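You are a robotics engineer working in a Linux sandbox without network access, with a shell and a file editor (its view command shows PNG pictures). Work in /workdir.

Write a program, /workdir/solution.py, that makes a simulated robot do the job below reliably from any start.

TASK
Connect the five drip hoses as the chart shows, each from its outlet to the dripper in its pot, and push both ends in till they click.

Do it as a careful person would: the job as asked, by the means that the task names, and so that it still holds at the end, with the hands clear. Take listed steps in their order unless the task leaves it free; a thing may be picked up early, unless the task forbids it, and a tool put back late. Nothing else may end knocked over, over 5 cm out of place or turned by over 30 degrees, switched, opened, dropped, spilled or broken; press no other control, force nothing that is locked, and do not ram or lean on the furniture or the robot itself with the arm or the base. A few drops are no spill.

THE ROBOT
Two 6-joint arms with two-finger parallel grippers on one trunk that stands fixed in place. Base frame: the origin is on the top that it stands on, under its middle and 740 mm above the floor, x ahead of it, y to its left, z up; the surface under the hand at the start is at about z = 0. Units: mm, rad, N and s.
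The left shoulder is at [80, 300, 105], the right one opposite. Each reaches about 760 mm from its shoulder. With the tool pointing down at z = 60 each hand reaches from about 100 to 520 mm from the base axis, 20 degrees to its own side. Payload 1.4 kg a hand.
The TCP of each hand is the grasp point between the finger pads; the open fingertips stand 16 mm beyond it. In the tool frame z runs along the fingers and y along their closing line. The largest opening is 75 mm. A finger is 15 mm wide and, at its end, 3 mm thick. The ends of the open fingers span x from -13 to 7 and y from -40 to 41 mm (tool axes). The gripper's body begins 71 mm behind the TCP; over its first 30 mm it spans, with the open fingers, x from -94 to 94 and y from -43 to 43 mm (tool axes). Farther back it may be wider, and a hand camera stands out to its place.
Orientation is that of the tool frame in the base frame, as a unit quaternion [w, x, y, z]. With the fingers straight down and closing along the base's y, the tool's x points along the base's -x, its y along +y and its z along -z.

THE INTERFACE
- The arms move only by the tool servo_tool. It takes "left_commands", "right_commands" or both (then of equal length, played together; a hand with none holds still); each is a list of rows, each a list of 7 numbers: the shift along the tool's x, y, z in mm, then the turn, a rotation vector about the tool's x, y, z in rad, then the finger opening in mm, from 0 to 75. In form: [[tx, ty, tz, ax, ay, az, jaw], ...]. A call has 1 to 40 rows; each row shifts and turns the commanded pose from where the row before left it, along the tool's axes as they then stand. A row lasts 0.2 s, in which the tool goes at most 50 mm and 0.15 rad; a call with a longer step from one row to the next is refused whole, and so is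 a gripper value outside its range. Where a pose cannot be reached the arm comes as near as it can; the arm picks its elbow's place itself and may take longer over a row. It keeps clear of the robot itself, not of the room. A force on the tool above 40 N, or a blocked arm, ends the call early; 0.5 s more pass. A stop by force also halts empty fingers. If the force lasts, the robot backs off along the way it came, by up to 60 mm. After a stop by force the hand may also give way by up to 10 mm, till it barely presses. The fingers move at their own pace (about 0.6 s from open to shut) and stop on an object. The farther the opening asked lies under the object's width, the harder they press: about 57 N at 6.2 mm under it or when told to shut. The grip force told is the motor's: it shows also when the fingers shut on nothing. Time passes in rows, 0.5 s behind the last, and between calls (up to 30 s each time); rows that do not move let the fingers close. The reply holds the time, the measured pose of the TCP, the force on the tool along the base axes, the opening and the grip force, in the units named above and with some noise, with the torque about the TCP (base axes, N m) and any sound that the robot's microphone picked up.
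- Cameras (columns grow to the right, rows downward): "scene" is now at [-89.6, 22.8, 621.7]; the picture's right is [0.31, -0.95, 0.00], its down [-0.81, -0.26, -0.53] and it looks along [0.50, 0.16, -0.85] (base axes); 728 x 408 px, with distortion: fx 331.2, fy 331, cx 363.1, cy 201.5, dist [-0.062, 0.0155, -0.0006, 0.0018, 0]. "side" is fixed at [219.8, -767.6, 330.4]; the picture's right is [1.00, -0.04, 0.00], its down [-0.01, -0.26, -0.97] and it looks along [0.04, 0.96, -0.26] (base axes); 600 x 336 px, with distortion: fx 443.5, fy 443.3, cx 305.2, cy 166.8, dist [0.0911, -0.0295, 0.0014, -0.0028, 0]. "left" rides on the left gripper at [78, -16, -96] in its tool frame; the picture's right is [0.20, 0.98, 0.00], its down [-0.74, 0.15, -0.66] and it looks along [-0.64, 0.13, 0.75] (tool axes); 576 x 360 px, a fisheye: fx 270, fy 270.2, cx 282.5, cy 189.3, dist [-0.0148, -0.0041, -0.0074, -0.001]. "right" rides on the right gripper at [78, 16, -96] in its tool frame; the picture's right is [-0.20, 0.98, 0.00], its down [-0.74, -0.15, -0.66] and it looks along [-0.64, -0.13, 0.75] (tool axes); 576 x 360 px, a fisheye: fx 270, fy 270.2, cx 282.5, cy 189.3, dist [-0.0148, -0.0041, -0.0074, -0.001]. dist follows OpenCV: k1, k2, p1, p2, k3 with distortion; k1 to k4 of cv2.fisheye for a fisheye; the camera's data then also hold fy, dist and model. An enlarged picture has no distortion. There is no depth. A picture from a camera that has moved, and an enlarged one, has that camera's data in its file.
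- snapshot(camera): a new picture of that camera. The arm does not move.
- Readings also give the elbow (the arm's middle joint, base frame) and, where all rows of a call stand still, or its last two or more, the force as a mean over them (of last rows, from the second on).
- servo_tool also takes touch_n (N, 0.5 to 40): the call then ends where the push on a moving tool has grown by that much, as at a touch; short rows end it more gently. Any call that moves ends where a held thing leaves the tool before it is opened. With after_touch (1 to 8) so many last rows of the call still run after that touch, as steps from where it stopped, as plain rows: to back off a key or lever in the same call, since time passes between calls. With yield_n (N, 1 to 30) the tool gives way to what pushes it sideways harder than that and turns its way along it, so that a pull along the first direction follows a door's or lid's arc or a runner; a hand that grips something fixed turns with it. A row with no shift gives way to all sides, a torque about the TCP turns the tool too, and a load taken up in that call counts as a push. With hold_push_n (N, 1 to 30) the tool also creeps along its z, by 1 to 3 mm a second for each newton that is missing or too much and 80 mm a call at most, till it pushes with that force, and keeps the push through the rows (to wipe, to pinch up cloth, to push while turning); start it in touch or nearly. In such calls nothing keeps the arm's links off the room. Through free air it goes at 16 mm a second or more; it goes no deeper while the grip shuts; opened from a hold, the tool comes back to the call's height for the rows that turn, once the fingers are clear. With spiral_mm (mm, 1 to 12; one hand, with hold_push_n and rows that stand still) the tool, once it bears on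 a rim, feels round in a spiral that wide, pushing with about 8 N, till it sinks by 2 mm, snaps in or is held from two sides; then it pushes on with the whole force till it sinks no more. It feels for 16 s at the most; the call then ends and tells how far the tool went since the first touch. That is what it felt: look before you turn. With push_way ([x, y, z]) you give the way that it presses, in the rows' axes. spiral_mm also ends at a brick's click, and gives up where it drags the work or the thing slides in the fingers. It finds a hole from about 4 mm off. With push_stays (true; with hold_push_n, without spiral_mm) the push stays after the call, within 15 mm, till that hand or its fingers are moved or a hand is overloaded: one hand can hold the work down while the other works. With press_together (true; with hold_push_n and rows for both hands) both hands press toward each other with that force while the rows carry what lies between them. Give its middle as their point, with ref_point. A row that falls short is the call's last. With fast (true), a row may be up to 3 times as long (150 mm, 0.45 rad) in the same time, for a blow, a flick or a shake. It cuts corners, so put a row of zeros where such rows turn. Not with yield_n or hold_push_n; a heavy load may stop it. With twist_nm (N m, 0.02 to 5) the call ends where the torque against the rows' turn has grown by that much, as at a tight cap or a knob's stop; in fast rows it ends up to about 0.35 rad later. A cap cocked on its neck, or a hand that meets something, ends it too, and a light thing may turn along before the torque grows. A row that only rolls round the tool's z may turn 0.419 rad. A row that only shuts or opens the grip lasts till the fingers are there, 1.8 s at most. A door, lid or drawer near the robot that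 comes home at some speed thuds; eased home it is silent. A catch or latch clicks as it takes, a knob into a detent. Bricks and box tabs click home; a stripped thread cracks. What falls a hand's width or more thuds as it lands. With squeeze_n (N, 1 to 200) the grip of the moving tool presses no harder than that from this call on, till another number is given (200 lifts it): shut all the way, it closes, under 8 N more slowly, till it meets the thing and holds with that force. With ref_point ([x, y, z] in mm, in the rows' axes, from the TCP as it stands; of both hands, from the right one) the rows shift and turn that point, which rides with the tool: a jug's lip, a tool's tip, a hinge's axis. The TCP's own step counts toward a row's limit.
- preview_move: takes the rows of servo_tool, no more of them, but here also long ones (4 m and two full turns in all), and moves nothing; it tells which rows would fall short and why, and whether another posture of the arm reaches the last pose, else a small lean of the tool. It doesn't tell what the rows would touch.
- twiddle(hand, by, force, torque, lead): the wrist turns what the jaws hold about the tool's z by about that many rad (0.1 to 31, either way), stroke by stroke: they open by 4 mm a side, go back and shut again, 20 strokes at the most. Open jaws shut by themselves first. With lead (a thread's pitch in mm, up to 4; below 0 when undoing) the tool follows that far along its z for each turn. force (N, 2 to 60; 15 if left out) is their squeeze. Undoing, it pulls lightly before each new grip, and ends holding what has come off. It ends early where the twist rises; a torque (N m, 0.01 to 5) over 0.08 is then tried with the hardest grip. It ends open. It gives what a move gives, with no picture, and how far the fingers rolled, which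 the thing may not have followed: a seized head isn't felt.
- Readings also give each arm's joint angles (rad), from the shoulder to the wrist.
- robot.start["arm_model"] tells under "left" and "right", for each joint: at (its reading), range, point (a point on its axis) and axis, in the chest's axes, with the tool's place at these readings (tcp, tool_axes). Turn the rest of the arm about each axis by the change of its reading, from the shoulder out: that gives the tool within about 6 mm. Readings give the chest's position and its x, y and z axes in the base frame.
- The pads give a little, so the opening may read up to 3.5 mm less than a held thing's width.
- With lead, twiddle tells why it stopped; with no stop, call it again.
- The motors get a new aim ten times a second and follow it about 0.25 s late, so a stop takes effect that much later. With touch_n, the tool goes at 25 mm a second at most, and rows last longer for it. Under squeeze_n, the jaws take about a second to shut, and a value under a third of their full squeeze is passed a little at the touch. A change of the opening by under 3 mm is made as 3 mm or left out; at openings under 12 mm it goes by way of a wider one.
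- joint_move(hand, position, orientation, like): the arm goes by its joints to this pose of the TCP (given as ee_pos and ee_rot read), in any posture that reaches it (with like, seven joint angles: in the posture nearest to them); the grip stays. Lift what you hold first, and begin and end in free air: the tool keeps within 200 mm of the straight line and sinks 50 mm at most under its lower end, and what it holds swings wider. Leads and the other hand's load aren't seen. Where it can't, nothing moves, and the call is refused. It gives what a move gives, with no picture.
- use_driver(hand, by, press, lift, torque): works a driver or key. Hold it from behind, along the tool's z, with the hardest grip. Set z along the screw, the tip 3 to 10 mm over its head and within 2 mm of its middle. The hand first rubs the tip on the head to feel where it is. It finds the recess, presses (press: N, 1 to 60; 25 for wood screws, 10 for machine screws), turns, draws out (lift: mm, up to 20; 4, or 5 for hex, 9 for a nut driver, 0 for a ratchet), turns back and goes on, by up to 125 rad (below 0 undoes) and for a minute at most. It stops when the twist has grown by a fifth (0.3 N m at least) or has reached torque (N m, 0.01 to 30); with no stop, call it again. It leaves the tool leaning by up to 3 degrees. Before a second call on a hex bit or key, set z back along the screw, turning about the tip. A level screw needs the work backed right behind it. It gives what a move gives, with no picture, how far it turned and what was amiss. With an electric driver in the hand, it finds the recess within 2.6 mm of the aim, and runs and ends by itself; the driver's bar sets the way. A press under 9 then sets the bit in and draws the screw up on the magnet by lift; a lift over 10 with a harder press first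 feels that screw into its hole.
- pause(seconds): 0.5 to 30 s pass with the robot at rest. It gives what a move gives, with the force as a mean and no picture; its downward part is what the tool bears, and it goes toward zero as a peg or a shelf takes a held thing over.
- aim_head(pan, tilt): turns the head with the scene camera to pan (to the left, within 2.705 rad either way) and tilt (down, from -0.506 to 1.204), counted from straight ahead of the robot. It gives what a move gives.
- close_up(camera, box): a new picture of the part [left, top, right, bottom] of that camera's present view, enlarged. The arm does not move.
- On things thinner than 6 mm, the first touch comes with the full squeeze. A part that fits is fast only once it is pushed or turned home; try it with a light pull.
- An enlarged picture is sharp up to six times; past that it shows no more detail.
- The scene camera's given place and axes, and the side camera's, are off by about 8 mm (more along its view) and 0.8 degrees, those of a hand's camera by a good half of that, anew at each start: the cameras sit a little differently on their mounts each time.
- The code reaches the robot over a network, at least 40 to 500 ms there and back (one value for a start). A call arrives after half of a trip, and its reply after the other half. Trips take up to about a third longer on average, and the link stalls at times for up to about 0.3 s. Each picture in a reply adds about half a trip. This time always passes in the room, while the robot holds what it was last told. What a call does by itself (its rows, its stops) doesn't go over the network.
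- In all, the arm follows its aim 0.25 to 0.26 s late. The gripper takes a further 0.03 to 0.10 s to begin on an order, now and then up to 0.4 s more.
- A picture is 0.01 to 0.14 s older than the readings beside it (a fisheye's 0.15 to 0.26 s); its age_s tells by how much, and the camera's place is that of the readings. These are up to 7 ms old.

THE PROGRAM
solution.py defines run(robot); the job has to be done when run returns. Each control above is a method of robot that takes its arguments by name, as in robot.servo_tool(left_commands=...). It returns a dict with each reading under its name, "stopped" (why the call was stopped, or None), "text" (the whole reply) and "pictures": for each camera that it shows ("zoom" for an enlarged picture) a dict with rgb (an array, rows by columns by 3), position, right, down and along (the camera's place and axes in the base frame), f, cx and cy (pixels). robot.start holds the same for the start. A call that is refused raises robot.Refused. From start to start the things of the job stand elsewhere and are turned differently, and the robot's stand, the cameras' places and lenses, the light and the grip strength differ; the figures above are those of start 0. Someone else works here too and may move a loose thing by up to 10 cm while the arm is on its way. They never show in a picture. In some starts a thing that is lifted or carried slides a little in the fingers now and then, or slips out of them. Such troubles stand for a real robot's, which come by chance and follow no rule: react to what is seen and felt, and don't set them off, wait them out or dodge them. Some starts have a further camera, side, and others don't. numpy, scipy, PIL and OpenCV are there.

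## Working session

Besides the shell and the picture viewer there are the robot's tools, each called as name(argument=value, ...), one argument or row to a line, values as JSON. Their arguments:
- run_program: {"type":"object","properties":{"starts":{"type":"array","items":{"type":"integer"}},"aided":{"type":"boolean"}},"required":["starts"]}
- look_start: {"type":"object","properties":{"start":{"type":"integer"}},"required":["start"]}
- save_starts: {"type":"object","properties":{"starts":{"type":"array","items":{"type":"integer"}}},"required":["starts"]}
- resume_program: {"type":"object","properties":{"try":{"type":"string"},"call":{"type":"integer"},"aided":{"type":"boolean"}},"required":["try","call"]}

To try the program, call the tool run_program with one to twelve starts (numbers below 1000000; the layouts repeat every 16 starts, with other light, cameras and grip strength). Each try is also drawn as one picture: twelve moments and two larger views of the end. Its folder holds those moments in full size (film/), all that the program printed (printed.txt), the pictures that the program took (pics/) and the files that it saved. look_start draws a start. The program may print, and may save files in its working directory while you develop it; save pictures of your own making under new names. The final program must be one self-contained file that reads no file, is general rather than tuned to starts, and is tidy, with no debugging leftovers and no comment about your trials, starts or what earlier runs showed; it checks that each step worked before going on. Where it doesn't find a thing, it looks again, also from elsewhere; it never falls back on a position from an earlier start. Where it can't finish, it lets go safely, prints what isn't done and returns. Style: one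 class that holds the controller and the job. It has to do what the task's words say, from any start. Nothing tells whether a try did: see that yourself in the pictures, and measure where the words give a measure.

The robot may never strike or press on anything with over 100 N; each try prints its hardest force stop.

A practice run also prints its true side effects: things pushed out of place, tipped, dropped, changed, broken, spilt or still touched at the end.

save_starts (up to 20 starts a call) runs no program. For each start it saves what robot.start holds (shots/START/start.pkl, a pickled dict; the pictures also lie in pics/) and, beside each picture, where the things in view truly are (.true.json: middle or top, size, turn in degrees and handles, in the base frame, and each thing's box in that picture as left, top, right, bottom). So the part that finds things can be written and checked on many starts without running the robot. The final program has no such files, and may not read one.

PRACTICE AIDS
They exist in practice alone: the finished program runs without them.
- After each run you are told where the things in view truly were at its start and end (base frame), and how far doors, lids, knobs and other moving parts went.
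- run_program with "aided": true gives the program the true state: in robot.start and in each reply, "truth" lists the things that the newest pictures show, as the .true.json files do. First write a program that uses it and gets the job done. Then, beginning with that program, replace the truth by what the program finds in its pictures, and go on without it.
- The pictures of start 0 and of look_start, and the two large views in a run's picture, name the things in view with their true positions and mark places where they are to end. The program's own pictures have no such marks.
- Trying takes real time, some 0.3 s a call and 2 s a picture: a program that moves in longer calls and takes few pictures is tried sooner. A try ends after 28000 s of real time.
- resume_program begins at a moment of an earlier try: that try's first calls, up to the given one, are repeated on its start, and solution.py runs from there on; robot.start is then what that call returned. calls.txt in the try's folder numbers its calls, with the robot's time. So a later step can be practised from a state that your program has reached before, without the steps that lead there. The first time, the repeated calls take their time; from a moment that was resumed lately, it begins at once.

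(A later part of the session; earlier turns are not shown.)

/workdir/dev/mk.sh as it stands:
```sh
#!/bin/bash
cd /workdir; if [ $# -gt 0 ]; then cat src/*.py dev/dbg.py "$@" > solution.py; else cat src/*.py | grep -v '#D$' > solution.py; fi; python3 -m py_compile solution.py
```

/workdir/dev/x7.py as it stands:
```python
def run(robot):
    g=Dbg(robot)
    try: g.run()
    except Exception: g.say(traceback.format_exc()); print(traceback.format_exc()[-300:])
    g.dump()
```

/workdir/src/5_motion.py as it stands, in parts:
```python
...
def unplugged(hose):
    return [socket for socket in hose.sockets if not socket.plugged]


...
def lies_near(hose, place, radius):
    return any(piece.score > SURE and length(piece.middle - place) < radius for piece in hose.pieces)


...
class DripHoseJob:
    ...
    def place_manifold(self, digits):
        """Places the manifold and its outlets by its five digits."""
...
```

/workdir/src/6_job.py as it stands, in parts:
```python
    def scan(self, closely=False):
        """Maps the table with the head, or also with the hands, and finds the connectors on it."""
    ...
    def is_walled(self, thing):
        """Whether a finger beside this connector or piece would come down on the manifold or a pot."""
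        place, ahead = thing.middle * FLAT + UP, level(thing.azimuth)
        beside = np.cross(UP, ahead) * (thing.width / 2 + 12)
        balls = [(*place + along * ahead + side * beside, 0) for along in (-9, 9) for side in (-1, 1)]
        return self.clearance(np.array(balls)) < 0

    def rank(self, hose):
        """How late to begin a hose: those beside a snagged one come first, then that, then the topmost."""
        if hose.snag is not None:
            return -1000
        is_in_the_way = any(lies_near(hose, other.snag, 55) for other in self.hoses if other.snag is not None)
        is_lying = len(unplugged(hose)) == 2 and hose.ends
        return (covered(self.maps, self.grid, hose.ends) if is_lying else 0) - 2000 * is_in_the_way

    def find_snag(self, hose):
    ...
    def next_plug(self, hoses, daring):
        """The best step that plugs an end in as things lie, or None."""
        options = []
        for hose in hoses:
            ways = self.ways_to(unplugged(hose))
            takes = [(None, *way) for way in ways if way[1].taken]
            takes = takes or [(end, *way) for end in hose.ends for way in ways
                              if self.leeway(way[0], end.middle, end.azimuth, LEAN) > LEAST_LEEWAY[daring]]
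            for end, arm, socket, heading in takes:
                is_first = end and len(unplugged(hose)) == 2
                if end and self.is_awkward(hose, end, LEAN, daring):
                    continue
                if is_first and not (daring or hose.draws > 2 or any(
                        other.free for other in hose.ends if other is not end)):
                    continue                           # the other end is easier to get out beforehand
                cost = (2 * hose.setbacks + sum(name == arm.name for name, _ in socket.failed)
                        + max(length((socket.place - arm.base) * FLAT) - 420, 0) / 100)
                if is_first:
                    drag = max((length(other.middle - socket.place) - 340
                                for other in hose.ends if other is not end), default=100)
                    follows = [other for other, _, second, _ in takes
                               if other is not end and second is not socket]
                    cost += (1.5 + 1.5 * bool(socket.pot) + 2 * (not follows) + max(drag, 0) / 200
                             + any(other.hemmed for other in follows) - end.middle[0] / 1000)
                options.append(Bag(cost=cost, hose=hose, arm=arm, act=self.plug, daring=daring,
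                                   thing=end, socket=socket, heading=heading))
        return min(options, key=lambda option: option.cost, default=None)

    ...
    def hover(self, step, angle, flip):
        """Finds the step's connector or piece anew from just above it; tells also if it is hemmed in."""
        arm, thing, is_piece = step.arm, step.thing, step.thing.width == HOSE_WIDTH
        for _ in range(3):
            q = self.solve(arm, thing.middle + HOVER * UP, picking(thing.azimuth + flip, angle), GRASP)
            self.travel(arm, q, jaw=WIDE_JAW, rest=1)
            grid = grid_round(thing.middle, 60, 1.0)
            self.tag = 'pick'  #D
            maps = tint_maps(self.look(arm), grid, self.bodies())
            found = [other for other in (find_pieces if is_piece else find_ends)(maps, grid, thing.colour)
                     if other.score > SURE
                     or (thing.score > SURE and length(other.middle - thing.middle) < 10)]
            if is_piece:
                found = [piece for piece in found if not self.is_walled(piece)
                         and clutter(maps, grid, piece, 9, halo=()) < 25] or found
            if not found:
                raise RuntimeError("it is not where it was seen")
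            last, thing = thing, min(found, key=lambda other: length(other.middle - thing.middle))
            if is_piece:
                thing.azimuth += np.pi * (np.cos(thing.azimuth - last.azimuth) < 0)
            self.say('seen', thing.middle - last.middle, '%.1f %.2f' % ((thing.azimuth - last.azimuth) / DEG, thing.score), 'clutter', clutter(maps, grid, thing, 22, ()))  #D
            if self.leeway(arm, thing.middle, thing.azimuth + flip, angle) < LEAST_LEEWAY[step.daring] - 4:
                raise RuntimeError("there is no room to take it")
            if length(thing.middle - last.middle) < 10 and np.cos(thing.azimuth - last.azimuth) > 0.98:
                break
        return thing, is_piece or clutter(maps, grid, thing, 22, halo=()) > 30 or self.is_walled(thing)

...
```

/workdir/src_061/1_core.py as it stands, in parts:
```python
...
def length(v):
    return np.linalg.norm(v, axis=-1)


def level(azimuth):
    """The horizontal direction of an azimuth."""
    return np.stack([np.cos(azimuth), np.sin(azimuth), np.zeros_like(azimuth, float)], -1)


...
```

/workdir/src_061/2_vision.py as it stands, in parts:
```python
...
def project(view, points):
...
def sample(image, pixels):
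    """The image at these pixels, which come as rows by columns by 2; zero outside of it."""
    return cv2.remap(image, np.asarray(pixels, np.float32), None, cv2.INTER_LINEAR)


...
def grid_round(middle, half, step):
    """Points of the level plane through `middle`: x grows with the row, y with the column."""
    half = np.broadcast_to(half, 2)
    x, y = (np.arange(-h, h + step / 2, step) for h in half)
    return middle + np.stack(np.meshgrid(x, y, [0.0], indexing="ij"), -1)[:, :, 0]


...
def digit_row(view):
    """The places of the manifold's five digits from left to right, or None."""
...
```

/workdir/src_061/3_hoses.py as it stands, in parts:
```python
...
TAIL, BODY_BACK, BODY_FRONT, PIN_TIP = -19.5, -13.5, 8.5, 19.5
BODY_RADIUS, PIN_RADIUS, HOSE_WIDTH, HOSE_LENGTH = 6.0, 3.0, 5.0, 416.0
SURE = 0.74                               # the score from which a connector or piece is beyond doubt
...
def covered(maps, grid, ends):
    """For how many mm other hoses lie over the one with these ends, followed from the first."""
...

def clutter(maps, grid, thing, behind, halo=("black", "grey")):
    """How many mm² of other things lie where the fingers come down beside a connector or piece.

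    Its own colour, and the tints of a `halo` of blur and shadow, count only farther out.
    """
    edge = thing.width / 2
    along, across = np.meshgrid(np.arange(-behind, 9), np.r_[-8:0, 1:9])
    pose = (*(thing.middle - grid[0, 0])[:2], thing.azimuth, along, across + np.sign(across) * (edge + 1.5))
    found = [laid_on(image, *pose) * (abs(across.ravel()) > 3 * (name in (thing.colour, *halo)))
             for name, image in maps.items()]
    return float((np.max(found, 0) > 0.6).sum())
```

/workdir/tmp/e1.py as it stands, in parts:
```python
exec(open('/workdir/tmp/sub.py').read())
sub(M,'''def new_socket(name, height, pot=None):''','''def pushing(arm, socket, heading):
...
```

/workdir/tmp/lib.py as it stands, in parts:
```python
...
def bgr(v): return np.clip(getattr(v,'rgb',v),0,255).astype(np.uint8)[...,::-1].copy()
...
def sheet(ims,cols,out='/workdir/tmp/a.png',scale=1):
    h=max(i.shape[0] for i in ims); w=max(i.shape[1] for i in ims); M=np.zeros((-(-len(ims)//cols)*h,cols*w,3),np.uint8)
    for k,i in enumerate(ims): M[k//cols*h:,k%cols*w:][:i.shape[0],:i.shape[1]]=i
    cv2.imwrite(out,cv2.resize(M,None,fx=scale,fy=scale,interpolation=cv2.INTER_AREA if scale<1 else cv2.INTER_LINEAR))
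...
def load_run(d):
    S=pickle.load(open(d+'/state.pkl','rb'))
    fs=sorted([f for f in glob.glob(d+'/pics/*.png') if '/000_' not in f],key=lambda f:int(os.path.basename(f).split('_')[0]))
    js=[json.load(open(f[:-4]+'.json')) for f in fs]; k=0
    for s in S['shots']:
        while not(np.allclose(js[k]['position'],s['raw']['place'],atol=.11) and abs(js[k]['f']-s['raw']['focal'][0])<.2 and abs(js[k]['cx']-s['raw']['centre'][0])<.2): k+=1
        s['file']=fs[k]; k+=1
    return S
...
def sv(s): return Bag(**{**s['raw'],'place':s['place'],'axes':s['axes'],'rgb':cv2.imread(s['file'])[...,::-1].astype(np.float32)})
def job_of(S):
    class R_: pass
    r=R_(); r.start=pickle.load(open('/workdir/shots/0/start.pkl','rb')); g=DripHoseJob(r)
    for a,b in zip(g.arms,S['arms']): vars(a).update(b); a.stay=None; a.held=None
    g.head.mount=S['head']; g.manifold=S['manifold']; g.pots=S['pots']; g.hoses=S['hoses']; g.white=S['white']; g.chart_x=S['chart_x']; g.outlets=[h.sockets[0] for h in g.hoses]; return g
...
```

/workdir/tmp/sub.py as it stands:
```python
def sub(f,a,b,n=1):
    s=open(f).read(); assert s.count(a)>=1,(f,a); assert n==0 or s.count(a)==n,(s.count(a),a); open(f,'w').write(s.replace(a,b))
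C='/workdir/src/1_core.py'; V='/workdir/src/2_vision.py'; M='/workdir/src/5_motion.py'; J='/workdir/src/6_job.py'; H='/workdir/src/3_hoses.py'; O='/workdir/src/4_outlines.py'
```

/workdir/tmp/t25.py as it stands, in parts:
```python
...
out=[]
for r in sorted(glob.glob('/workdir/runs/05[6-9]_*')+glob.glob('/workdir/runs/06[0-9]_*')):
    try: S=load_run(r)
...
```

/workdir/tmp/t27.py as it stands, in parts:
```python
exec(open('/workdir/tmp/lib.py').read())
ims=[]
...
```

View /workdir/tmp/a.png

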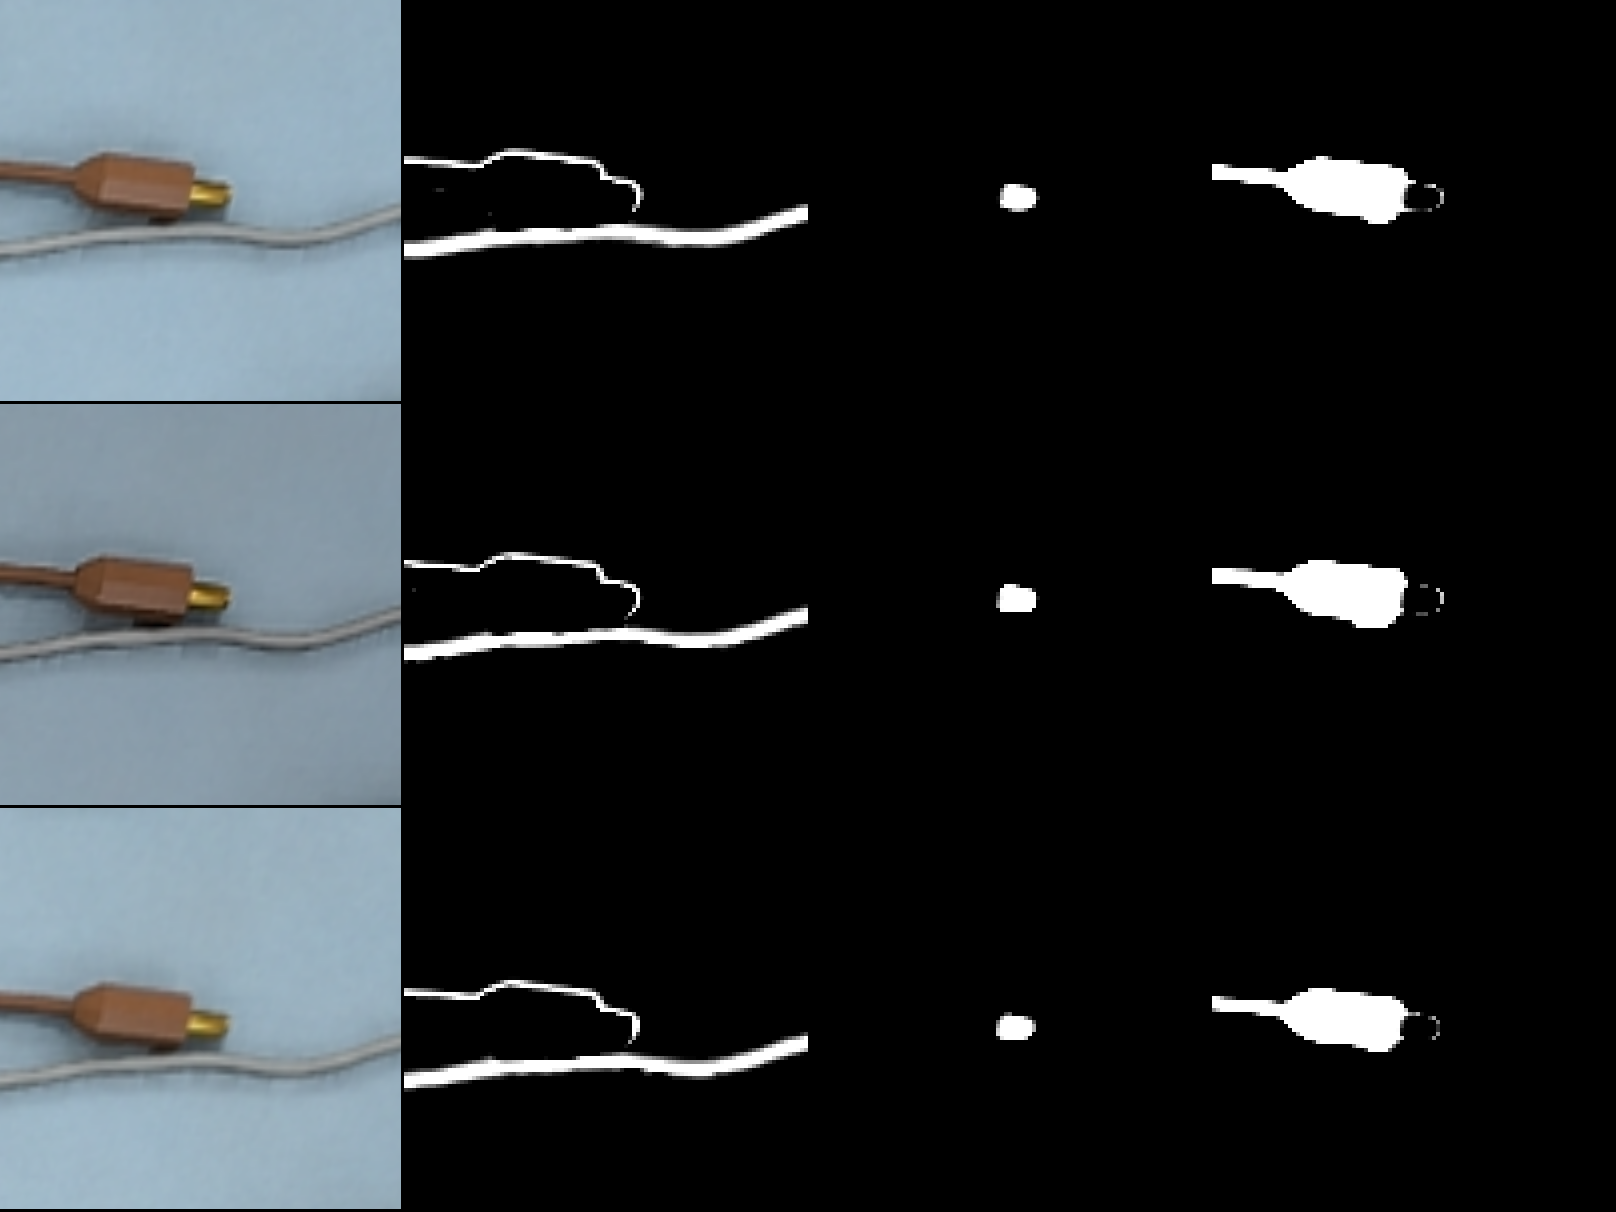

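```bash
cd /workdir && cat > tmp/t28.py <<'EOF'
exec(open('/workdir/tmp/lib.py').read())
seen={}
for r in sorted(glob.glob('/workdir/runs/05[7-8]_*')+glob.glob('/workdir/runs/06[0-9]_*')): seen[int(r.split('start')[1])%16]=r
ims=[]
for k,r in sorted(seen.items()):
    S=load_run(r); g=job_of(S); g.say=lambda *a:0
    L=[s for s in S['shots'] if s['tag']=='table' and s['zoom']]
    views=iter([sv(s) for s in L[1:3]]); g.look=lambda *a:next(views); g.find_manifold=lambda:0; g.check_sockets=lambda s:0
    g.place_manifold(digit_row(sv(L[0])))
    for h in g.hoses:
        h.misses=[]; h.laid=[]; h.is_clear=False; h.setbacks=0; h.rank=0; h.draws=0
        for x in h.sockets: x.plugged=x.taken=False; x.failed=[]
    g.scan(); near=[]
    for h in g.hoses:
        for o in g.hoses:
            for e in o.ends if o is not h else ():
                tip=e.middle+PIN_TIP*level(e.azimuth); P=[p for p in h.pieces if p.score>SURE]
                p=min(P,key=lambda p:length(p.middle-tip)); d=length(p.middle-tip)
                if d<22: near.append((h.colour,o.colour,round(d),round(float(tip[0]-p.middle[0]))))
    print(k,os.path.basename(r),[(h.colour,h.rank) for h in g.hoses],near)
    grids=[grid_round(np.array([270,245.5*side,BODY_RADIUS]),(230,245),1.0) for side in (-1,1)]
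    im=bgr(np.hstack([sample(sv(v).rgb,project(sv(v),gr)) for v,gr in zip(L[1:3],grids)]))[::-1,::-1][30:460,70:-70].copy(); cv2.putText(im,str(k),(3,30),0,1.2,(0,255,255),2); ims.append(im)
sheet(ims,4,scale=.57)
EOF
python3 tmp/t28.py
```

```text
0 061_start320 [('green', 0), ('black', 0), ('white', 39), ('brown', 0), ('grey', 21)] [('black', 'brown', 9, -9), ('brown', 'black', 19, 19), ('grey', 'green', 15, -13)]
1 062_start337 [('green', 0), ('black', -1000), ('white', 0), ('brown', -1995), ('grey', 0)] [('green', 'white', 17, -17), ('black', 'brown', 18, 6), ('brown', 'black', 12, -3)]
2 062_start338 [('green', -2000), ('black', -1000), ('white', 17), ('brown', 0), ('grey', 0)] [('brown', 'black', 10, 10)]
3 060_start307 [('green', 0), ('black', 0), ('white', 80), ('brown', 0), ('grey', 0)] [('black', 'green', 8, -8), ('brown', 'green', 12, -12)]
4 060_start308 [('green', 0), ('black', 0), ('white', 0), ('brown', 0), ('grey', 2)] [('green', 'black', 7, 7), ('green', 'brown', 21, 21), ('black', 'brown', 20, 19)]
5 062_start341 [('green', 7), ('black', 0), ('white', 0), ('brown', 26), ('grey', 0)] [('green', 'black', 20, -19), ('brown', 'green', 16, -16), ('grey', 'brown', 8, 8)]
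6 060_start310 [('green', 5), ('black', 47), ('white', 0), ('brown', 34), ('grey', 0)] [('green', 'black', 6, -5), ('black', 'brown', 18, -18)]
7 060_start311 [('green', 0), ('black', 24), ('white', 0), ('brown', 14), ('grey', 0)] [('black', 'green', 13, -5)]
8 060_start312 [('green', 28), ('black', 0), ('white', 0), ('brown', 0), ('grey', 3)] [('green', 'black', 12, -12), ('brown', 'green', 8, 8)]
9 060_start313 [('green', 7), ('black', 8), ('white', 0), ('brown', 0), ('grey', 18)] [('white', 'grey', 19, 11)]
10 060_start314 [('green', 0), ('black', 0), ('white', 0), ('brown', 0), ('grey', 18)] [('green', 'brown', 16, -16), ('black', 'green', 18, -18), ('white', 'grey', 16, 15)]
11 060_start315 [('green', 28), ('black', 23), ('white', 0), ('brown', 0), ('grey', 0)] [('green', 'grey', 14, -13), ('brown', 'black', 11, 10)]
12 061_start316 [('green', 0), ('black', 0), ('white', 0), ('brown', 0), ('grey', 2)] [('grey', 'green', 12, 11), ('grey', 'white', 11, 10)]
13 060_start317 [('green', 6), ('black', 0), ('white', 194), ('brown', 0), ('grey', 0)] []
14 062_start334 [('green', 0), ('black', 0), ('white', 19), ('brown', 0), ('grey', 51)] [('green', 'grey', 13, -12), ('white', 'grey', 19, -19)]
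15 061_start319 [('green', 0), ('black', 8), ('white', 0), ('brown', 0), ('grey', 0)] [('green', 'black', 20, 20), ('black', 'brown', 12, -11)]
```

View /workdir/tmp/a.png

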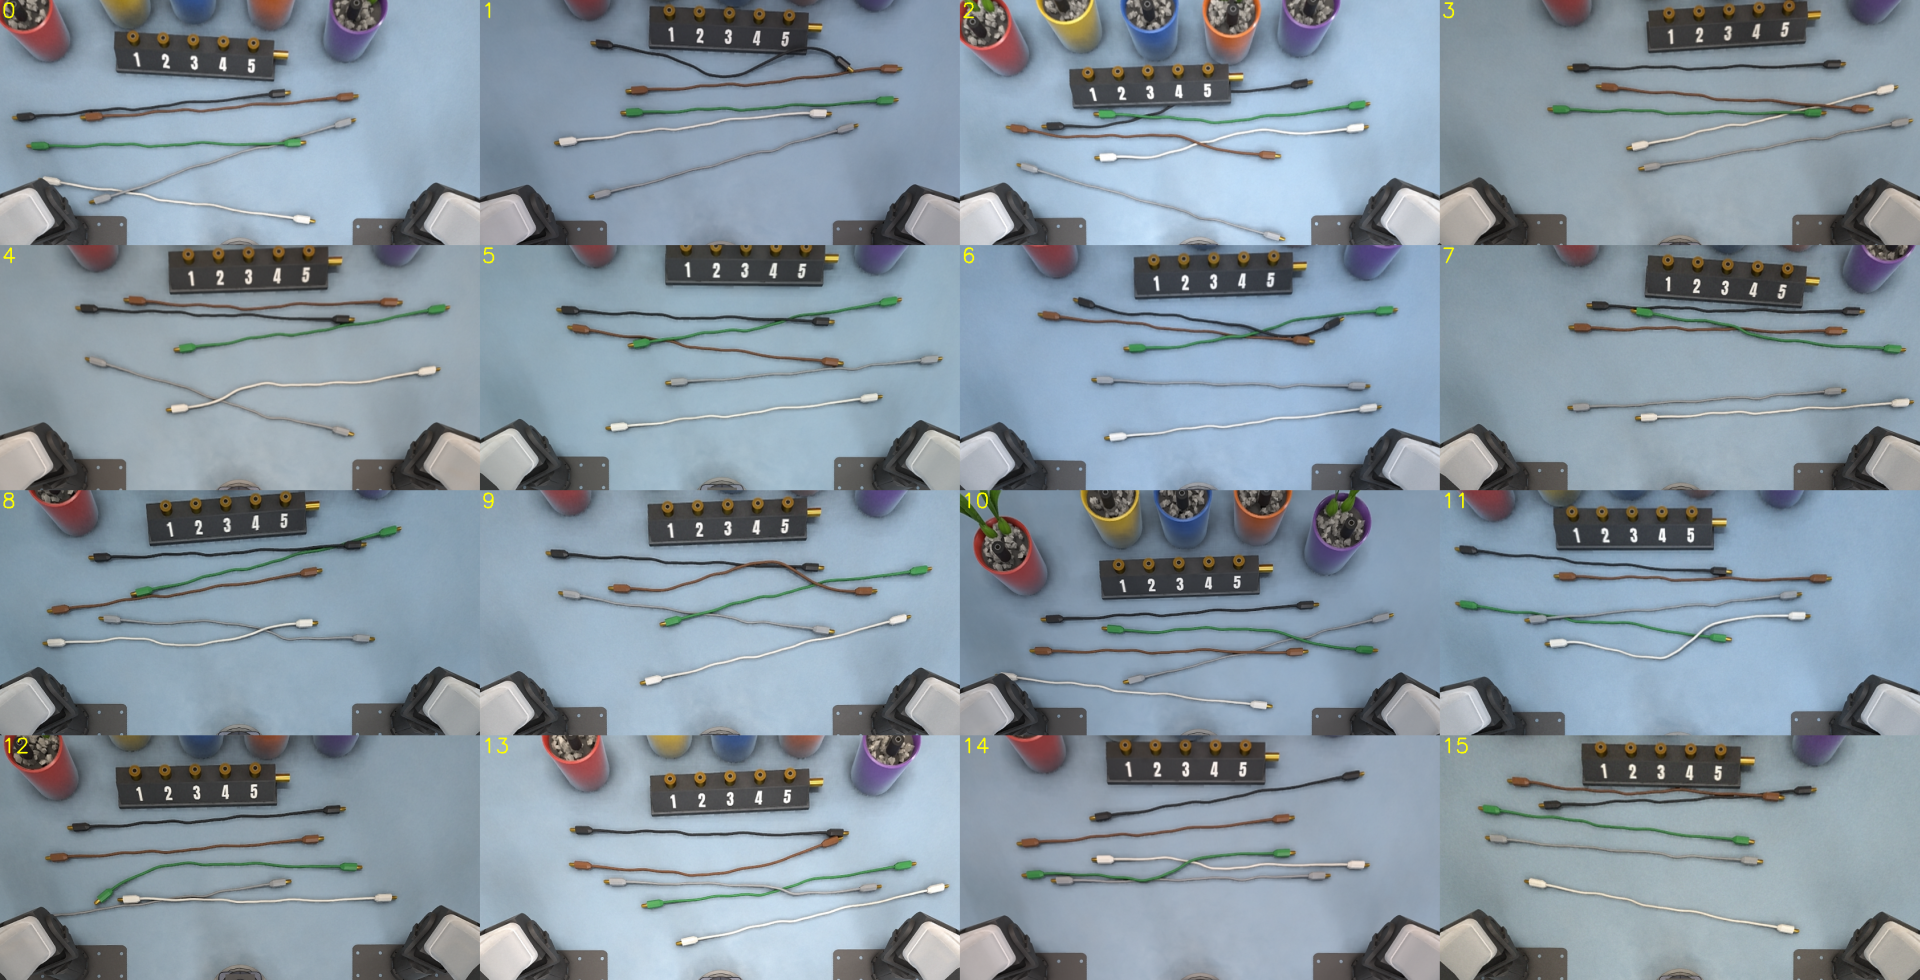

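```bash
cd /workdir
cat > tmp/e2.py <<'EOF'
exec(open('/workdir/tmp/sub.py').read())
sub(H,'def clutter(maps, grid, thing, behind, halo=("black", "grey")):','def clutter(maps, grid, thing, behind, ahead=9, halo=("black", "grey")):')
sub(H,'np.arange(-behind, 9)','np.arange(-behind, ahead)')
sub(J,'''            if is_piece:
                found = [piece for piece in found if not self.is_walled(piece)
                         and clutter(maps, grid, piece, 9, halo=()) < 25] or found
            if not found:
                raise RuntimeError("it is not where it was seen")
            last, thing = thing, min(found, key=lambda other: length(other.middle - thing.middle))
            if is_piece:
''','''            if not found:
                raise RuntimeError("it is not where it was seen")
            costs = [length(other.middle - thing.middle) for other in found]
            if is_piece:                               # away from crossings, where both hoses get pinched
                costs = [cost + clutter(maps, grid, piece, 22, 22, halo=()) / 2 + 150 * self.is_walled(piece)
                         for cost, piece in zip(costs, found)]
            last, thing = thing, found[np.argmin(costs)]
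            if is_piece:
''')
sub(J,'clutter(maps, grid, thing, 22, ()))  #D','clutter(maps, grid, thing, 22, halo=()))  #D')
sub(J,'''        """How late to begin a hose: those beside a snagged one come first, then that, then the topmost."""
        if hose.snag is not None:
            return -1000
        is_in_the_way = any(lies_near(hose, other.snag, 55) for other in self.hoses if other.snag is not None)
        is_lying = len(unplugged(hose)) == 2 and hose.ends
        return (covered(self.maps, self.grid, hose.ends) if is_lying else 0) - 2000 * is_in_the_way
''','''        """How late to begin a hose: the topmost first, and before them a snagged one and its neighbours."""
        if hose.snag is not None:
            return -1000
        is_in_the_way = any(lies_near(hose, other.snag, 55) for other in self.hoses if other.snag is not None)
        cover = covered(self.maps, self.grid, hose.ends) if len(unplugged(hose)) == 2 and hose.ends else 0
        return cover - 2000 * (is_in_the_way and cover < 10)

    def is_barbed(self, hose, end):
        """Whether the hose would wedge under another's pin if this end were carried to the manifold."""
        others = [other for neighbour in self.hoses if neighbour is not hose for other in neighbour.ends]
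        return any(level(other.azimuth) @ (end.middle - other.middle) > 0
                   and lies_near(hose, other.middle + PIN_TIP * level(other.azimuth) - (6, 0, 0), 8)
                   for other in others)
''')
sub(J,'''                    continue                           # the other end is easier to get out beforehand
''','''                    continue                           # the other end is easier to get out beforehand
                if is_first and not daring and self.is_barbed(hose, end):
                    continue
''')
EOF
python3 tmp/e2.py && awk 'length>110 && !/#D$/' src/*.py; cat > tmp/t29.py <<'EOF'
exec(open('/workdir/tmp/lib.py').read())
for r in sorted(glob.glob('/workdir/runs/05[7-8]_*')+glob.glob('/workdir/runs/06[0-9]_*'),key=lambda r:int(r.split('start')[1])%16):
    k=int(r.split('start')[1])%16
    S=load_run(r); g=job_of(S); g.say=lambda *a:0
    L=[s for s in S['shots'] if s['tag']=='table' and s['zoom']]
    views=iter([sv(s) for s in L[1:3]]); g.look=lambda *a:next(views); g.find_manifold=lambda:0; g.check_sockets=lambda s:0
    d=digit_row(sv(L[0]))
    if d is not None: g.place_manifold(d)
    for h in g.hoses:
        h.misses=[]; h.laid=[]; h.is_clear=False; h.setbacks=0; h.rank=0; h.draws=0
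        for x in h.sockets: x.plugged=x.taken=False; x.failed=[]
    g.scan()
    B=[(h.colour,int(e.middle[1])) for h in g.hoses for e in h.ends if g.is_barbed(h,e)]
    first={}
    for l in open(r+'/log.txt'):
        if '] == ' in l: w=l.split(); first.setdefault(w[3],(w[5],l.split('[')[2].split()[1] if l.count('[')>1 else ''))
    print(k,os.path.basename(r),B,[(c,first.get(c)) for c,_ in B],list(first))
EOF
python3 tmp/t29.py
```

```text
0 058_start288 [] [] ['green', 'black', 'brown', 'grey', 'white']
0 061_start320 [] [] ['green', 'brown', 'black', 'grey', 'white']
1 058_start289 [] [] ['brown', 'black', 'grey', 'green', 'white']
1 062_start321 [] [] ['brown', 'black', 'grey', 'green', 'white']
1 062_start337 [] [] ['brown', 'black', 'white', 'green', 'grey']
2 058_start306 [('brown', 321)] [('brown', ('PLUG', '-126.8'))] ['green', 'black', 'brown', 'grey', 'white']
2 062_start322 [('brown', 318)] [('brown', ('PLUG', '-128.2'))] ['green', 'brown', 'white', 'black', 'grey']
2 062_start338 [('brown', 322)] [('brown', ('PLUG', '322.9'))] ['green', 'black', 'grey', 'brown', 'white']
3 057_start259 [] [] ['brown', 'black', 'green', 'white', 'grey']
3 060_start307 [] [] ['brown', 'black', 'green', 'white', 'grey']
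4 057_start260 [('green', -353)] [('green', ('PLUG', '-353.'))] ['white', 'grey', 'green', 'black', 'brown']
4 060_start308 [('green', -351)] [('green', ('PLUG', '-351.3'))] ['white', 'grey', 'green', 'black', 'brown']
5 058_start277 [('grey', -371)] [('grey', ('PLUG', '-372.1'))] ['white', 'grey', 'green', 'black', 'brown']
5 057_start261 [('grey', -373)] [('grey', ('PLUG', '-373.5'))] ['white', 'grey', 'green', 'black', 'brown']
5 060_start309 [('grey', -374)] [('grey', ('PLUG', '-374.1'))] ['grey', 'white', 'green', 'black', 'brown']
5 062_start341 [('grey', -373)] [('grey', ('PLUG', '-372.9'))] ['white', 'grey', 'green', 'brown', 'black']
6 057_start262 [] [] ['white', 'grey', 'green', 'brown', 'black']
6 060_start310 [] [] ['white', 'grey', 'green', 'brown', 'black']
7 057_start263 [] [] ['white', 'grey', 'green', 'brown', 'black']
7 060_start311 [] [] ['white', 'grey', 'green', 'brown', 'black']
8 058_start280 [('brown', 321)] [('brown', ('PLUG', '-126.5'))] ['white', 'brown', 'grey', 'black', 'green']
8 060_start312 [('brown', 320)] [('brown', ('PLUG', '-127.1'))] ['white', 'brown', 'grey', 'black', 'green']
9 057_start265 [('white', -318)] [('white', ('PLUG', '121.2'))] ['brown', 'white', 'black', 'green', 'grey']
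9 060_start313 [] [] ['brown', 'black', 'white', 'green', 'grey']
10 058_start282 [] [] ['brown', 'green', 'grey', 'black', 'white']
10 060_start314 [] [] ['brown', 'green', 'grey', 'black', 'white']
11 060_start315 [('brown', -248)] [('brown', ('PLUG', '-249.2'))] ['white', 'brown', 'black', 'grey', 'green']
12 058_start284 [] [] ['brown', 'green', 'black', 'white', 'grey']
12 061_start316 [] [] ['brown', 'green', 'black', 'white', 'grey']
13 060_start317 [] [] ['grey', 'green', 'black', 'brown', 'white']
14 057_start270 [] [] ['green', 'brown', 'white', 'grey', 'black']
14 062_start334 [] [] ['green', 'grey', 'brown', 'white', 'black']
15 057_start271 [] [] ['green', 'white', 'grey', 'brown', 'black']
15 058_start287 [] [] ['green', 'white', 'grey', 'brown', 'black']
15 061_start319 [] [] ['green', 'white', 'grey', 'brown', 'black']
```

```bash
cd /workdir && dev/mk.sh dev/x7.py
```

```text
(no output)
```

run_program(
  starts=[354,325,324,331,370,357],
)

```text
start 354: the program ran to its end; ended at 1346 s after 815 calls; force stops 0; side effects: none; picture: runs/063_start354/film.png
truly, at the start (base frame, mm): green drip hose middle [273.0, -61.0, 3.0]; green hose connector middle [276.0, 165.0, 6.0], turned -173.0 degrees; green hose connector middle [289.0, -287.0, 6.0], turned -174.0 degrees; black drip hose middle [292.0, 36.0, 3.0]; black hose connector middle [256.0, 257.0, 6.0], turned -177.0 degrees; black hose connector middle [328.0, -186.0, 6.0], turned -172.0 degrees; white drip hose middle [229.0, -59.0, 3.0]; white hose connector middle [200.0, 164.0, 6.0], turned -174.0 degrees; white hose connector middle [248.0, -283.0, 6.0], turned -172.0 degrees; brown drip hose middle [232.0, 95.0, 4.0]; brown hose connector middle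 [252.0, 320.0, 6.0], turned 174.0 degrees; brown hose connector middle [201.0, -128.0, 6.0], turned 177.0 degrees; grey drip hose middle [120.0, 84.0, 3.0]; grey hose connector middle [183.0, 301.0, 6.0], turned 163.0 degrees; grey hose connector middle [57.0, -134.0, 6.0], turned 163.0 degrees; red orchid pot middle [387.0, 339.0, 74.0], turned -90.0 degrees
truly, at the end (base frame, mm): green drip hose middle [433.0, 136.0, 156.0]; green hose connector middle [339.0, 154.0, 54.0], turned 11.0 degrees; green hose connector middle [395.0, 90.0, 108.0], turned 160.0 degrees; black drip hose middle [416.0, 189.0, 130.0]; black hose connector middle [336.0, 104.0, 53.0], turned -11.0 degrees; black hose connector middle [368.0, 337.0, 107.0], turned 169.0 degrees; white drip hose middle [405.0, -84.0, 120.0]; white hose connector middle [333.0, 54.0, 53.0], turned -11.0 degrees; white hose connector middle [399.0, -179.0, 107.0], turned 149.0 degrees; brown drip hose middle [428.0, 131.0, 103.0]; brown hose connector middle [330.0, 4.0, 53.0], turned -8.0 degrees; brown hose connector middle [408.0, 208.0, 107.0], turned 169.0 degrees; grey drip hose middle [432.0, -46.0, 132.0]; grey hose connector middle [382.0, -56.0, 107.0], turned -30.0 degrees; grey hose connector middle [327.0, -46.0, 53.0], turned 169.0 degrees; red orchid pot middle [388.0, 338.0, 74.0], turned -90.0 degrees
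The black hose: there is no room to take it.
The grey hose: the left arm stopped: stopped in row 27 (left hand): the arm was blocked (arm near the robot's body); the commanded pose is now the measured one.
The black hose: it was not taken cleanly.

start 325: the program ran to its end; ended at 962 s after 597 calls; force stops 0; side effects: none; picture: runs/063_start325/film.png
truly, at the start (base frame, mm): green drip hose middle [331.0, -76.0, 3.0]; green hose connector middle [293.0, 147.0, 6.0], turned -89.0 degrees; green hose connector middle [369.0, -299.0, 6.0], turned -169.0 degrees; black drip hose middle [343.0, 46.0, 3.0]; black hose connector middle [352.0, 272.0, 6.0], turned 179.0 degrees; black hose connector middle [333.0, -180.0, 6.0], turned -168.0 degrees; white drip hose middle [172.0, -40.0, 3.0]; white hose connector middle [146.0, 185.0, 6.0], turned -174.0 degrees; white hose connector middle [198.0, -265.0, 6.0], turned -174.0 degrees; brown drip hose middle [290.0, 28.0, 3.0]; brown hose connector middle [319.0, 253.0, 6.0], turned 172.0 degrees; brown hose connector middle [261.0, -196.0, 6.0], turned 172.0 degrees; grey drip hose middle [246.0, -145.0, 3.0]; grey hose connector middle [225.0, 80.0, 6.0], turned -175.0 degrees; grey hose connector middle [267.0, -371.0, 6.0], turned -176.0 degrees; purple orchid pot middle [459.0, -275.0, 74.0], turned -100.0 degrees
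truly, at the end (base frame, mm): green drip hose middle [539.0, 38.0, 139.0]; green hose connector middle [434.0, 60.0, 54.0], turned -10.0 degrees; green hose connector middle [496.0, -24.0, 107.0], turned -149.0 degrees; black drip hose middle [500.0, 132.0, 141.0]; black hose connector middle [450.0, 221.0, 107.0], turned 35.0 degrees; black hose connector middle [434.0, 10.0, 53.0], turned -170.0 degrees; white drip hose middle [499.0, -158.0, 146.0]; white hose connector middle [434.0, -40.0, 53.0], turned -10.0 degrees; white hose connector middle [439.0, -271.0, 107.0], turned -169.0 degrees; brown drip hose middle [524.0, 15.0, 145.0]; brown hose connector middle [501.0, 89.0, 107.0], turned -10.0 degrees; brown hose connector middle [433.0, -90.0, 53.0], turned -169.0 degrees; grey drip hose middle [498.0, -213.0, 124.0]; grey hose connector middle [496.0, -150.0, 107.0], turned 11.0 degrees; grey hose connector middle [433.0, -140.0, 53.0], turned -170.0 degrees; purple orchid pot middle [459.0, -274.0, 74.0], turned -100.0 degrees
The green hose: it was not taken cleanly.

start 324: the program ran to its end; ended at 1120 s after 644 calls; force stops 0; side effects: none; picture: runs/063_start324/film.png
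truly, at the start (base frame, mm): green drip hose middle [323.0, -127.0, 3.0]; green hose connector middle [289.0, 97.0, 6.0], turned -171.0 degrees; green hose connector middle [359.0, -351.0, 6.0], turned -171.0 degrees; black drip hose middle [351.0, 43.0, 3.0]; black hose connector middle [359.0, 269.0, 6.0], turned 175.0 degrees; black hose connector middle [340.0, -184.0, 6.0], turned -1.0 degrees; white drip hose middle [223.0, -110.0, 4.0]; white hose connector middle [182.0, 110.0, 6.0], turned -160.0 degrees; white hose connector middle [250.0, -334.0, 6.0], turned -168.0 degrees; brown drip hose middle [368.0, -42.0, 3.0]; brown hose connector middle [373.0, 185.0, 6.0], turned 177.0 degrees; brown hose connector middle [370.0, -268.0, 6.0], turned 180.0 degrees; grey drip hose middle [201.0, 35.0, 3.0]; grey hose connector middle [265.0, 252.0, 6.0], turned 164.0 degrees; grey hose connector middle [142.0, -183.0, 6.0], turned 163.0 degrees; red orchid pot middle [466.0, 254.0, 74.0], turned -68.0 degrees
truly, at the end (base frame, mm): green drip hose middle [444.0, 10.0, 95.0]; green hose connector middle [422.0, 85.0, 53.0], turned 10.0 degrees; green hose connector middle [495.0, -33.0, 108.0], turned -169.0 degrees; black drip hose middle [501.0, 135.0, 143.0]; black hose connector middle [446.0, 247.0, 107.0], turned -11.0 degrees; black hose connector middle [424.0, 35.0, 53.0], turned -170.0 degrees; white drip hose middle [500.0, -154.0, 134.0]; white hose connector middle [426.0, -15.0, 53.0], turned -11.0 degrees; white hose connector middle [455.0, -274.0, 108.0], turned -170.0 degrees; brown drip hose middle [492.0, 16.0, 118.0]; brown hose connector middle [497.0, 96.0, 107.0], turned 22.0 degrees; brown hose connector middle [427.0, -65.0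, 53.0], turned 145.0 degrees; grey drip hose middle [485.0, -193.0, 149.0]; grey hose connector middle [497.0, -151.0, 108.0], turned 10.0 degrees; grey hose connector middle [429.0, -115.0, 53.0], turned -170.0 degrees; red orchid pot middle [464.0, 255.0, 74.0], turned -69.0 degrees

start 331: the program ran to its end; ended at 948 s after 572 calls; force stops 0; side effects: none; picture: runs/063_start331/film.png
truly, at the start (base frame, mm): green drip hose middle [255.0, 148.0, 3.0]; green hose connector middle [283.0, 372.0, 6.0], turned 174.0 degrees; green hose connector middle [223.0, -76.0, 6.0], turned 170.0 degrees; black drip hose middle [361.0, 148.0, 3.0]; black hose connector middle [382.0, 374.0, 6.0], turned 172.0 degrees; black hose connector middle [343.0, -78.0, 6.0], turned 173.0 degrees; white drip hose middle [225.0, -1.0, 5.0]; white hose connector middle [215.0, 215.0, 6.0], turned -173.0 degrees; white hose connector middle [262.0, -216.0, 6.0], turned 179.0 degrees; brown drip hose middle [332.0, -27.0, 3.0]; brown hose connector middle [334.0, 199.0, 6.0], turned 179.0 degrees; brown hose connector middle [330.0, -254.0, 6.0], turned 179.0 degrees; grey drip hose middle [279.0, 25.0, 3.0]; grey hose connector middle [257.0, 250.0, 6.0], turned -98.0 degrees; grey hose connector middle [300.0, -201.0, 6.0], turned -174.0 degrees; red orchid pot middle [475.0, 329.0, 74.0], turned -97.0 degrees
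truly, at the end (base frame, mm): green drip hose middle [530.0, 151.0, 130.0]; green hose connector middle [418.0, 175.0, 53.0], turned -9.0 degrees; green hose connector middle [492.0, 86.0, 107.0], turned 169.0 degrees; black drip hose middle [474.0, 266.0, 110.0]; black hose connector middle [454.0, 331.0, 107.0], turned -9.0 degrees; black hose connector middle [418.0, 125.0, 53.0], turned -169.0 degrees; white drip hose middle [505.0, -46.0, 143.0]; white hose connector middle [418.0, 75.0, 54.0], turned -10.0 degrees; white hose connector middle [477.0, -180.0, 107.0], turned -170.0 degrees; brown drip hose middle [506.0, 144.0, 112.0]; brown hose connector middle [418.0, 25.0, 53.0], turned -10.0 degrees; brown hose connector middle [483.0, 208.0, 107.0], turned 170.0 degrees; grey drip hose middle [473.0, -102.0, 149.0]; grey hose connector middle [495.0, -41.0, 107.0], turned -30.0 degrees; grey hose connector middle [418.0, -25.0, 53.0], turned 170.0 degrees; red orchid pot middle [474.0, 329.0, 74.0], turned -97.0 degrees

start 370: the program ran to its end; ended at 1044 s after 679 calls; force stops 0; side effects: none; picture: runs/063_start370/film.png
truly, at the start (base frame, mm): green drip hose middle [273.0, -61.0, 3.0]; green hose connector middle [276.0, 165.0, 6.0], turned -173.0 degrees; green hose connector middle [289.0, -287.0, 6.0], turned -174.0 degrees; black drip hose middle [292.0, 36.0, 3.0]; black hose connector middle [256.0, 257.0, 6.0], turned -177.0 degrees; black hose connector middle [328.0, -186.0, 6.0], turned -172.0 degrees; white drip hose middle [229.0, -59.0, 3.0]; white hose connector middle [200.0, 164.0, 6.0], turned -174.0 degrees; white hose connector middle [248.0, -283.0, 6.0], turned -172.0 degrees; brown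 drip hose middle [232.0, 95.0, 4.0]; brown hose connector middle [252.0, 320.0, 6.0], turned 174.0 degrees; brown hose connector middle [201.0, -128.0, 6.0], turned 177.0 degrees; grey drip hose middle [120.0, 84.0, 3.0]; grey hose connector middle [183.0, 301.0, 6.0], turned 163.0 degrees; grey hose connector middle [57.0, -134.0, 6.0], turned 163.0 degrees; red orchid pot middle [387.0, 339.0, 74.0], turned -90.0 degrees
truly, at the end (base frame, mm): green drip hose middle [412.0, 75.0, 121.0]; green hose connector middle [330.0, 167.0, 53.0], turned -47.0 degrees; green hose connector middle [393.0, 73.0, 107.0], turned -145.0 degrees; black drip hose middle [372.0, 183.0, 122.0]; black hose connector middle [367.0, 338.0, 107.0], turned -10.0 degrees; black hose connector middle [329.0, 117.0, 53.0], turned 144.0 degrees; white drip hose middle [377.0, -69.0, 71.0]; white hose connector middle [328.0, 67.0, 53.0], turned -12.0 degrees; white hose connector middle [397.0, -178.0, 107.0], turned -170.0 degrees; brown drip hose middle [420.0, 83.0, 159.0]; brown hose connector middle [407.0, 208.0, 107.0], turned -8.0 degrees; brown hose connector middle [326.0, 17.0, 53.0], turned -170.0 degrees; grey drip hose middle [413.0, -76.0, 156.0]; grey hose connector middle [383.0, -57.0, 107.0], turned 0.0 degrees; grey hose connector middle [325.0, -33.0, 53.0], turned 169.0 degrees; red orchid pot middle [388.0, 339.0, 74.0], turned -89.0 degrees

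start 357: the program ran to its end; ended at 1168 s after 667 calls; force stops 0; side effects: none; picture: runs/063_start357/film.png
truly, at the start (base frame, mm): green drip hose middle [331.0, -76.0, 3.0]; green hose connector middle [293.0, 147.0, 6.0], turned -89.0 degrees; green hose connector middle [369.0, -299.0, 6.0], turned -169.0 degrees; black drip hose middle [343.0, 46.0, 3.0]; black hose connector middle [352.0, 272.0, 6.0], turned 179.0 degrees; black hose connector middle [333.0, -180.0, 6.0], turned -168.0 degrees; white drip hose middle [172.0, -40.0, 3.0]; white hose connector middle [146.0, 185.0, 6.0], turned -174.0 degrees; white hose connector middle [198.0, -265.0, 6.0], turned -174.0 degrees; brown drip hose middle [290.0, 28.0, 3.0]; brown hose connector middle [319.0, 253.0, 6.0], turned 172.0 degrees; brown hose connector middle [261.0, -196.0, 6.0], turned 172.0 degrees; grey drip hose middle [246.0, -145.0, 3.0]; grey hose connector middle [225.0, 80.0, 6.0], turned -175.0 degrees; grey hose connector middle [267.0, -371.0, 6.0], turned -176.0 degrees; purple orchid pot middle [459.0, -275.0, 74.0], turned -100.0 degrees
truly, at the end (base frame, mm): green drip hose middle [535.0, 56.0, 126.0]; green hose connector middle [434.0, 60.0, 53.0], turned 11.0 degrees; green hose connector middle [494.0, -25.0, 108.0], turned -149.0 degrees; black drip hose middle [509.0, 139.0, 112.0]; black hose connector middle [434.0, 10.0, 53.0], turned 12.0 degrees; black hose connector middle [450.0, 221.0, 107.0], turned 170.0 degrees; white drip hose middle [486.0, -183.0, 114.0]; white hose connector middle [434.0, -40.0, 54.0], turned -10.0 degrees; white hose connector middle [439.0, -271.0, 107.0], turned -169.0 degrees; brown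 drip hose middle [512.0, 51.0, 108.0]; brown hose connector middle [433.0, -90.0, 53.0], turned -11.0 degrees; brown hose connector middle [523.0, 113.0, 107.0], turned -139.0 degrees; grey drip hose middle [508.0, -84.0, 128.0]; grey hose connector middle [497.0, -150.0, 107.0], turned 12.0 degrees; grey hose connector middle [433.0, -140.0, 53.0], turned -169.0 degrees
```

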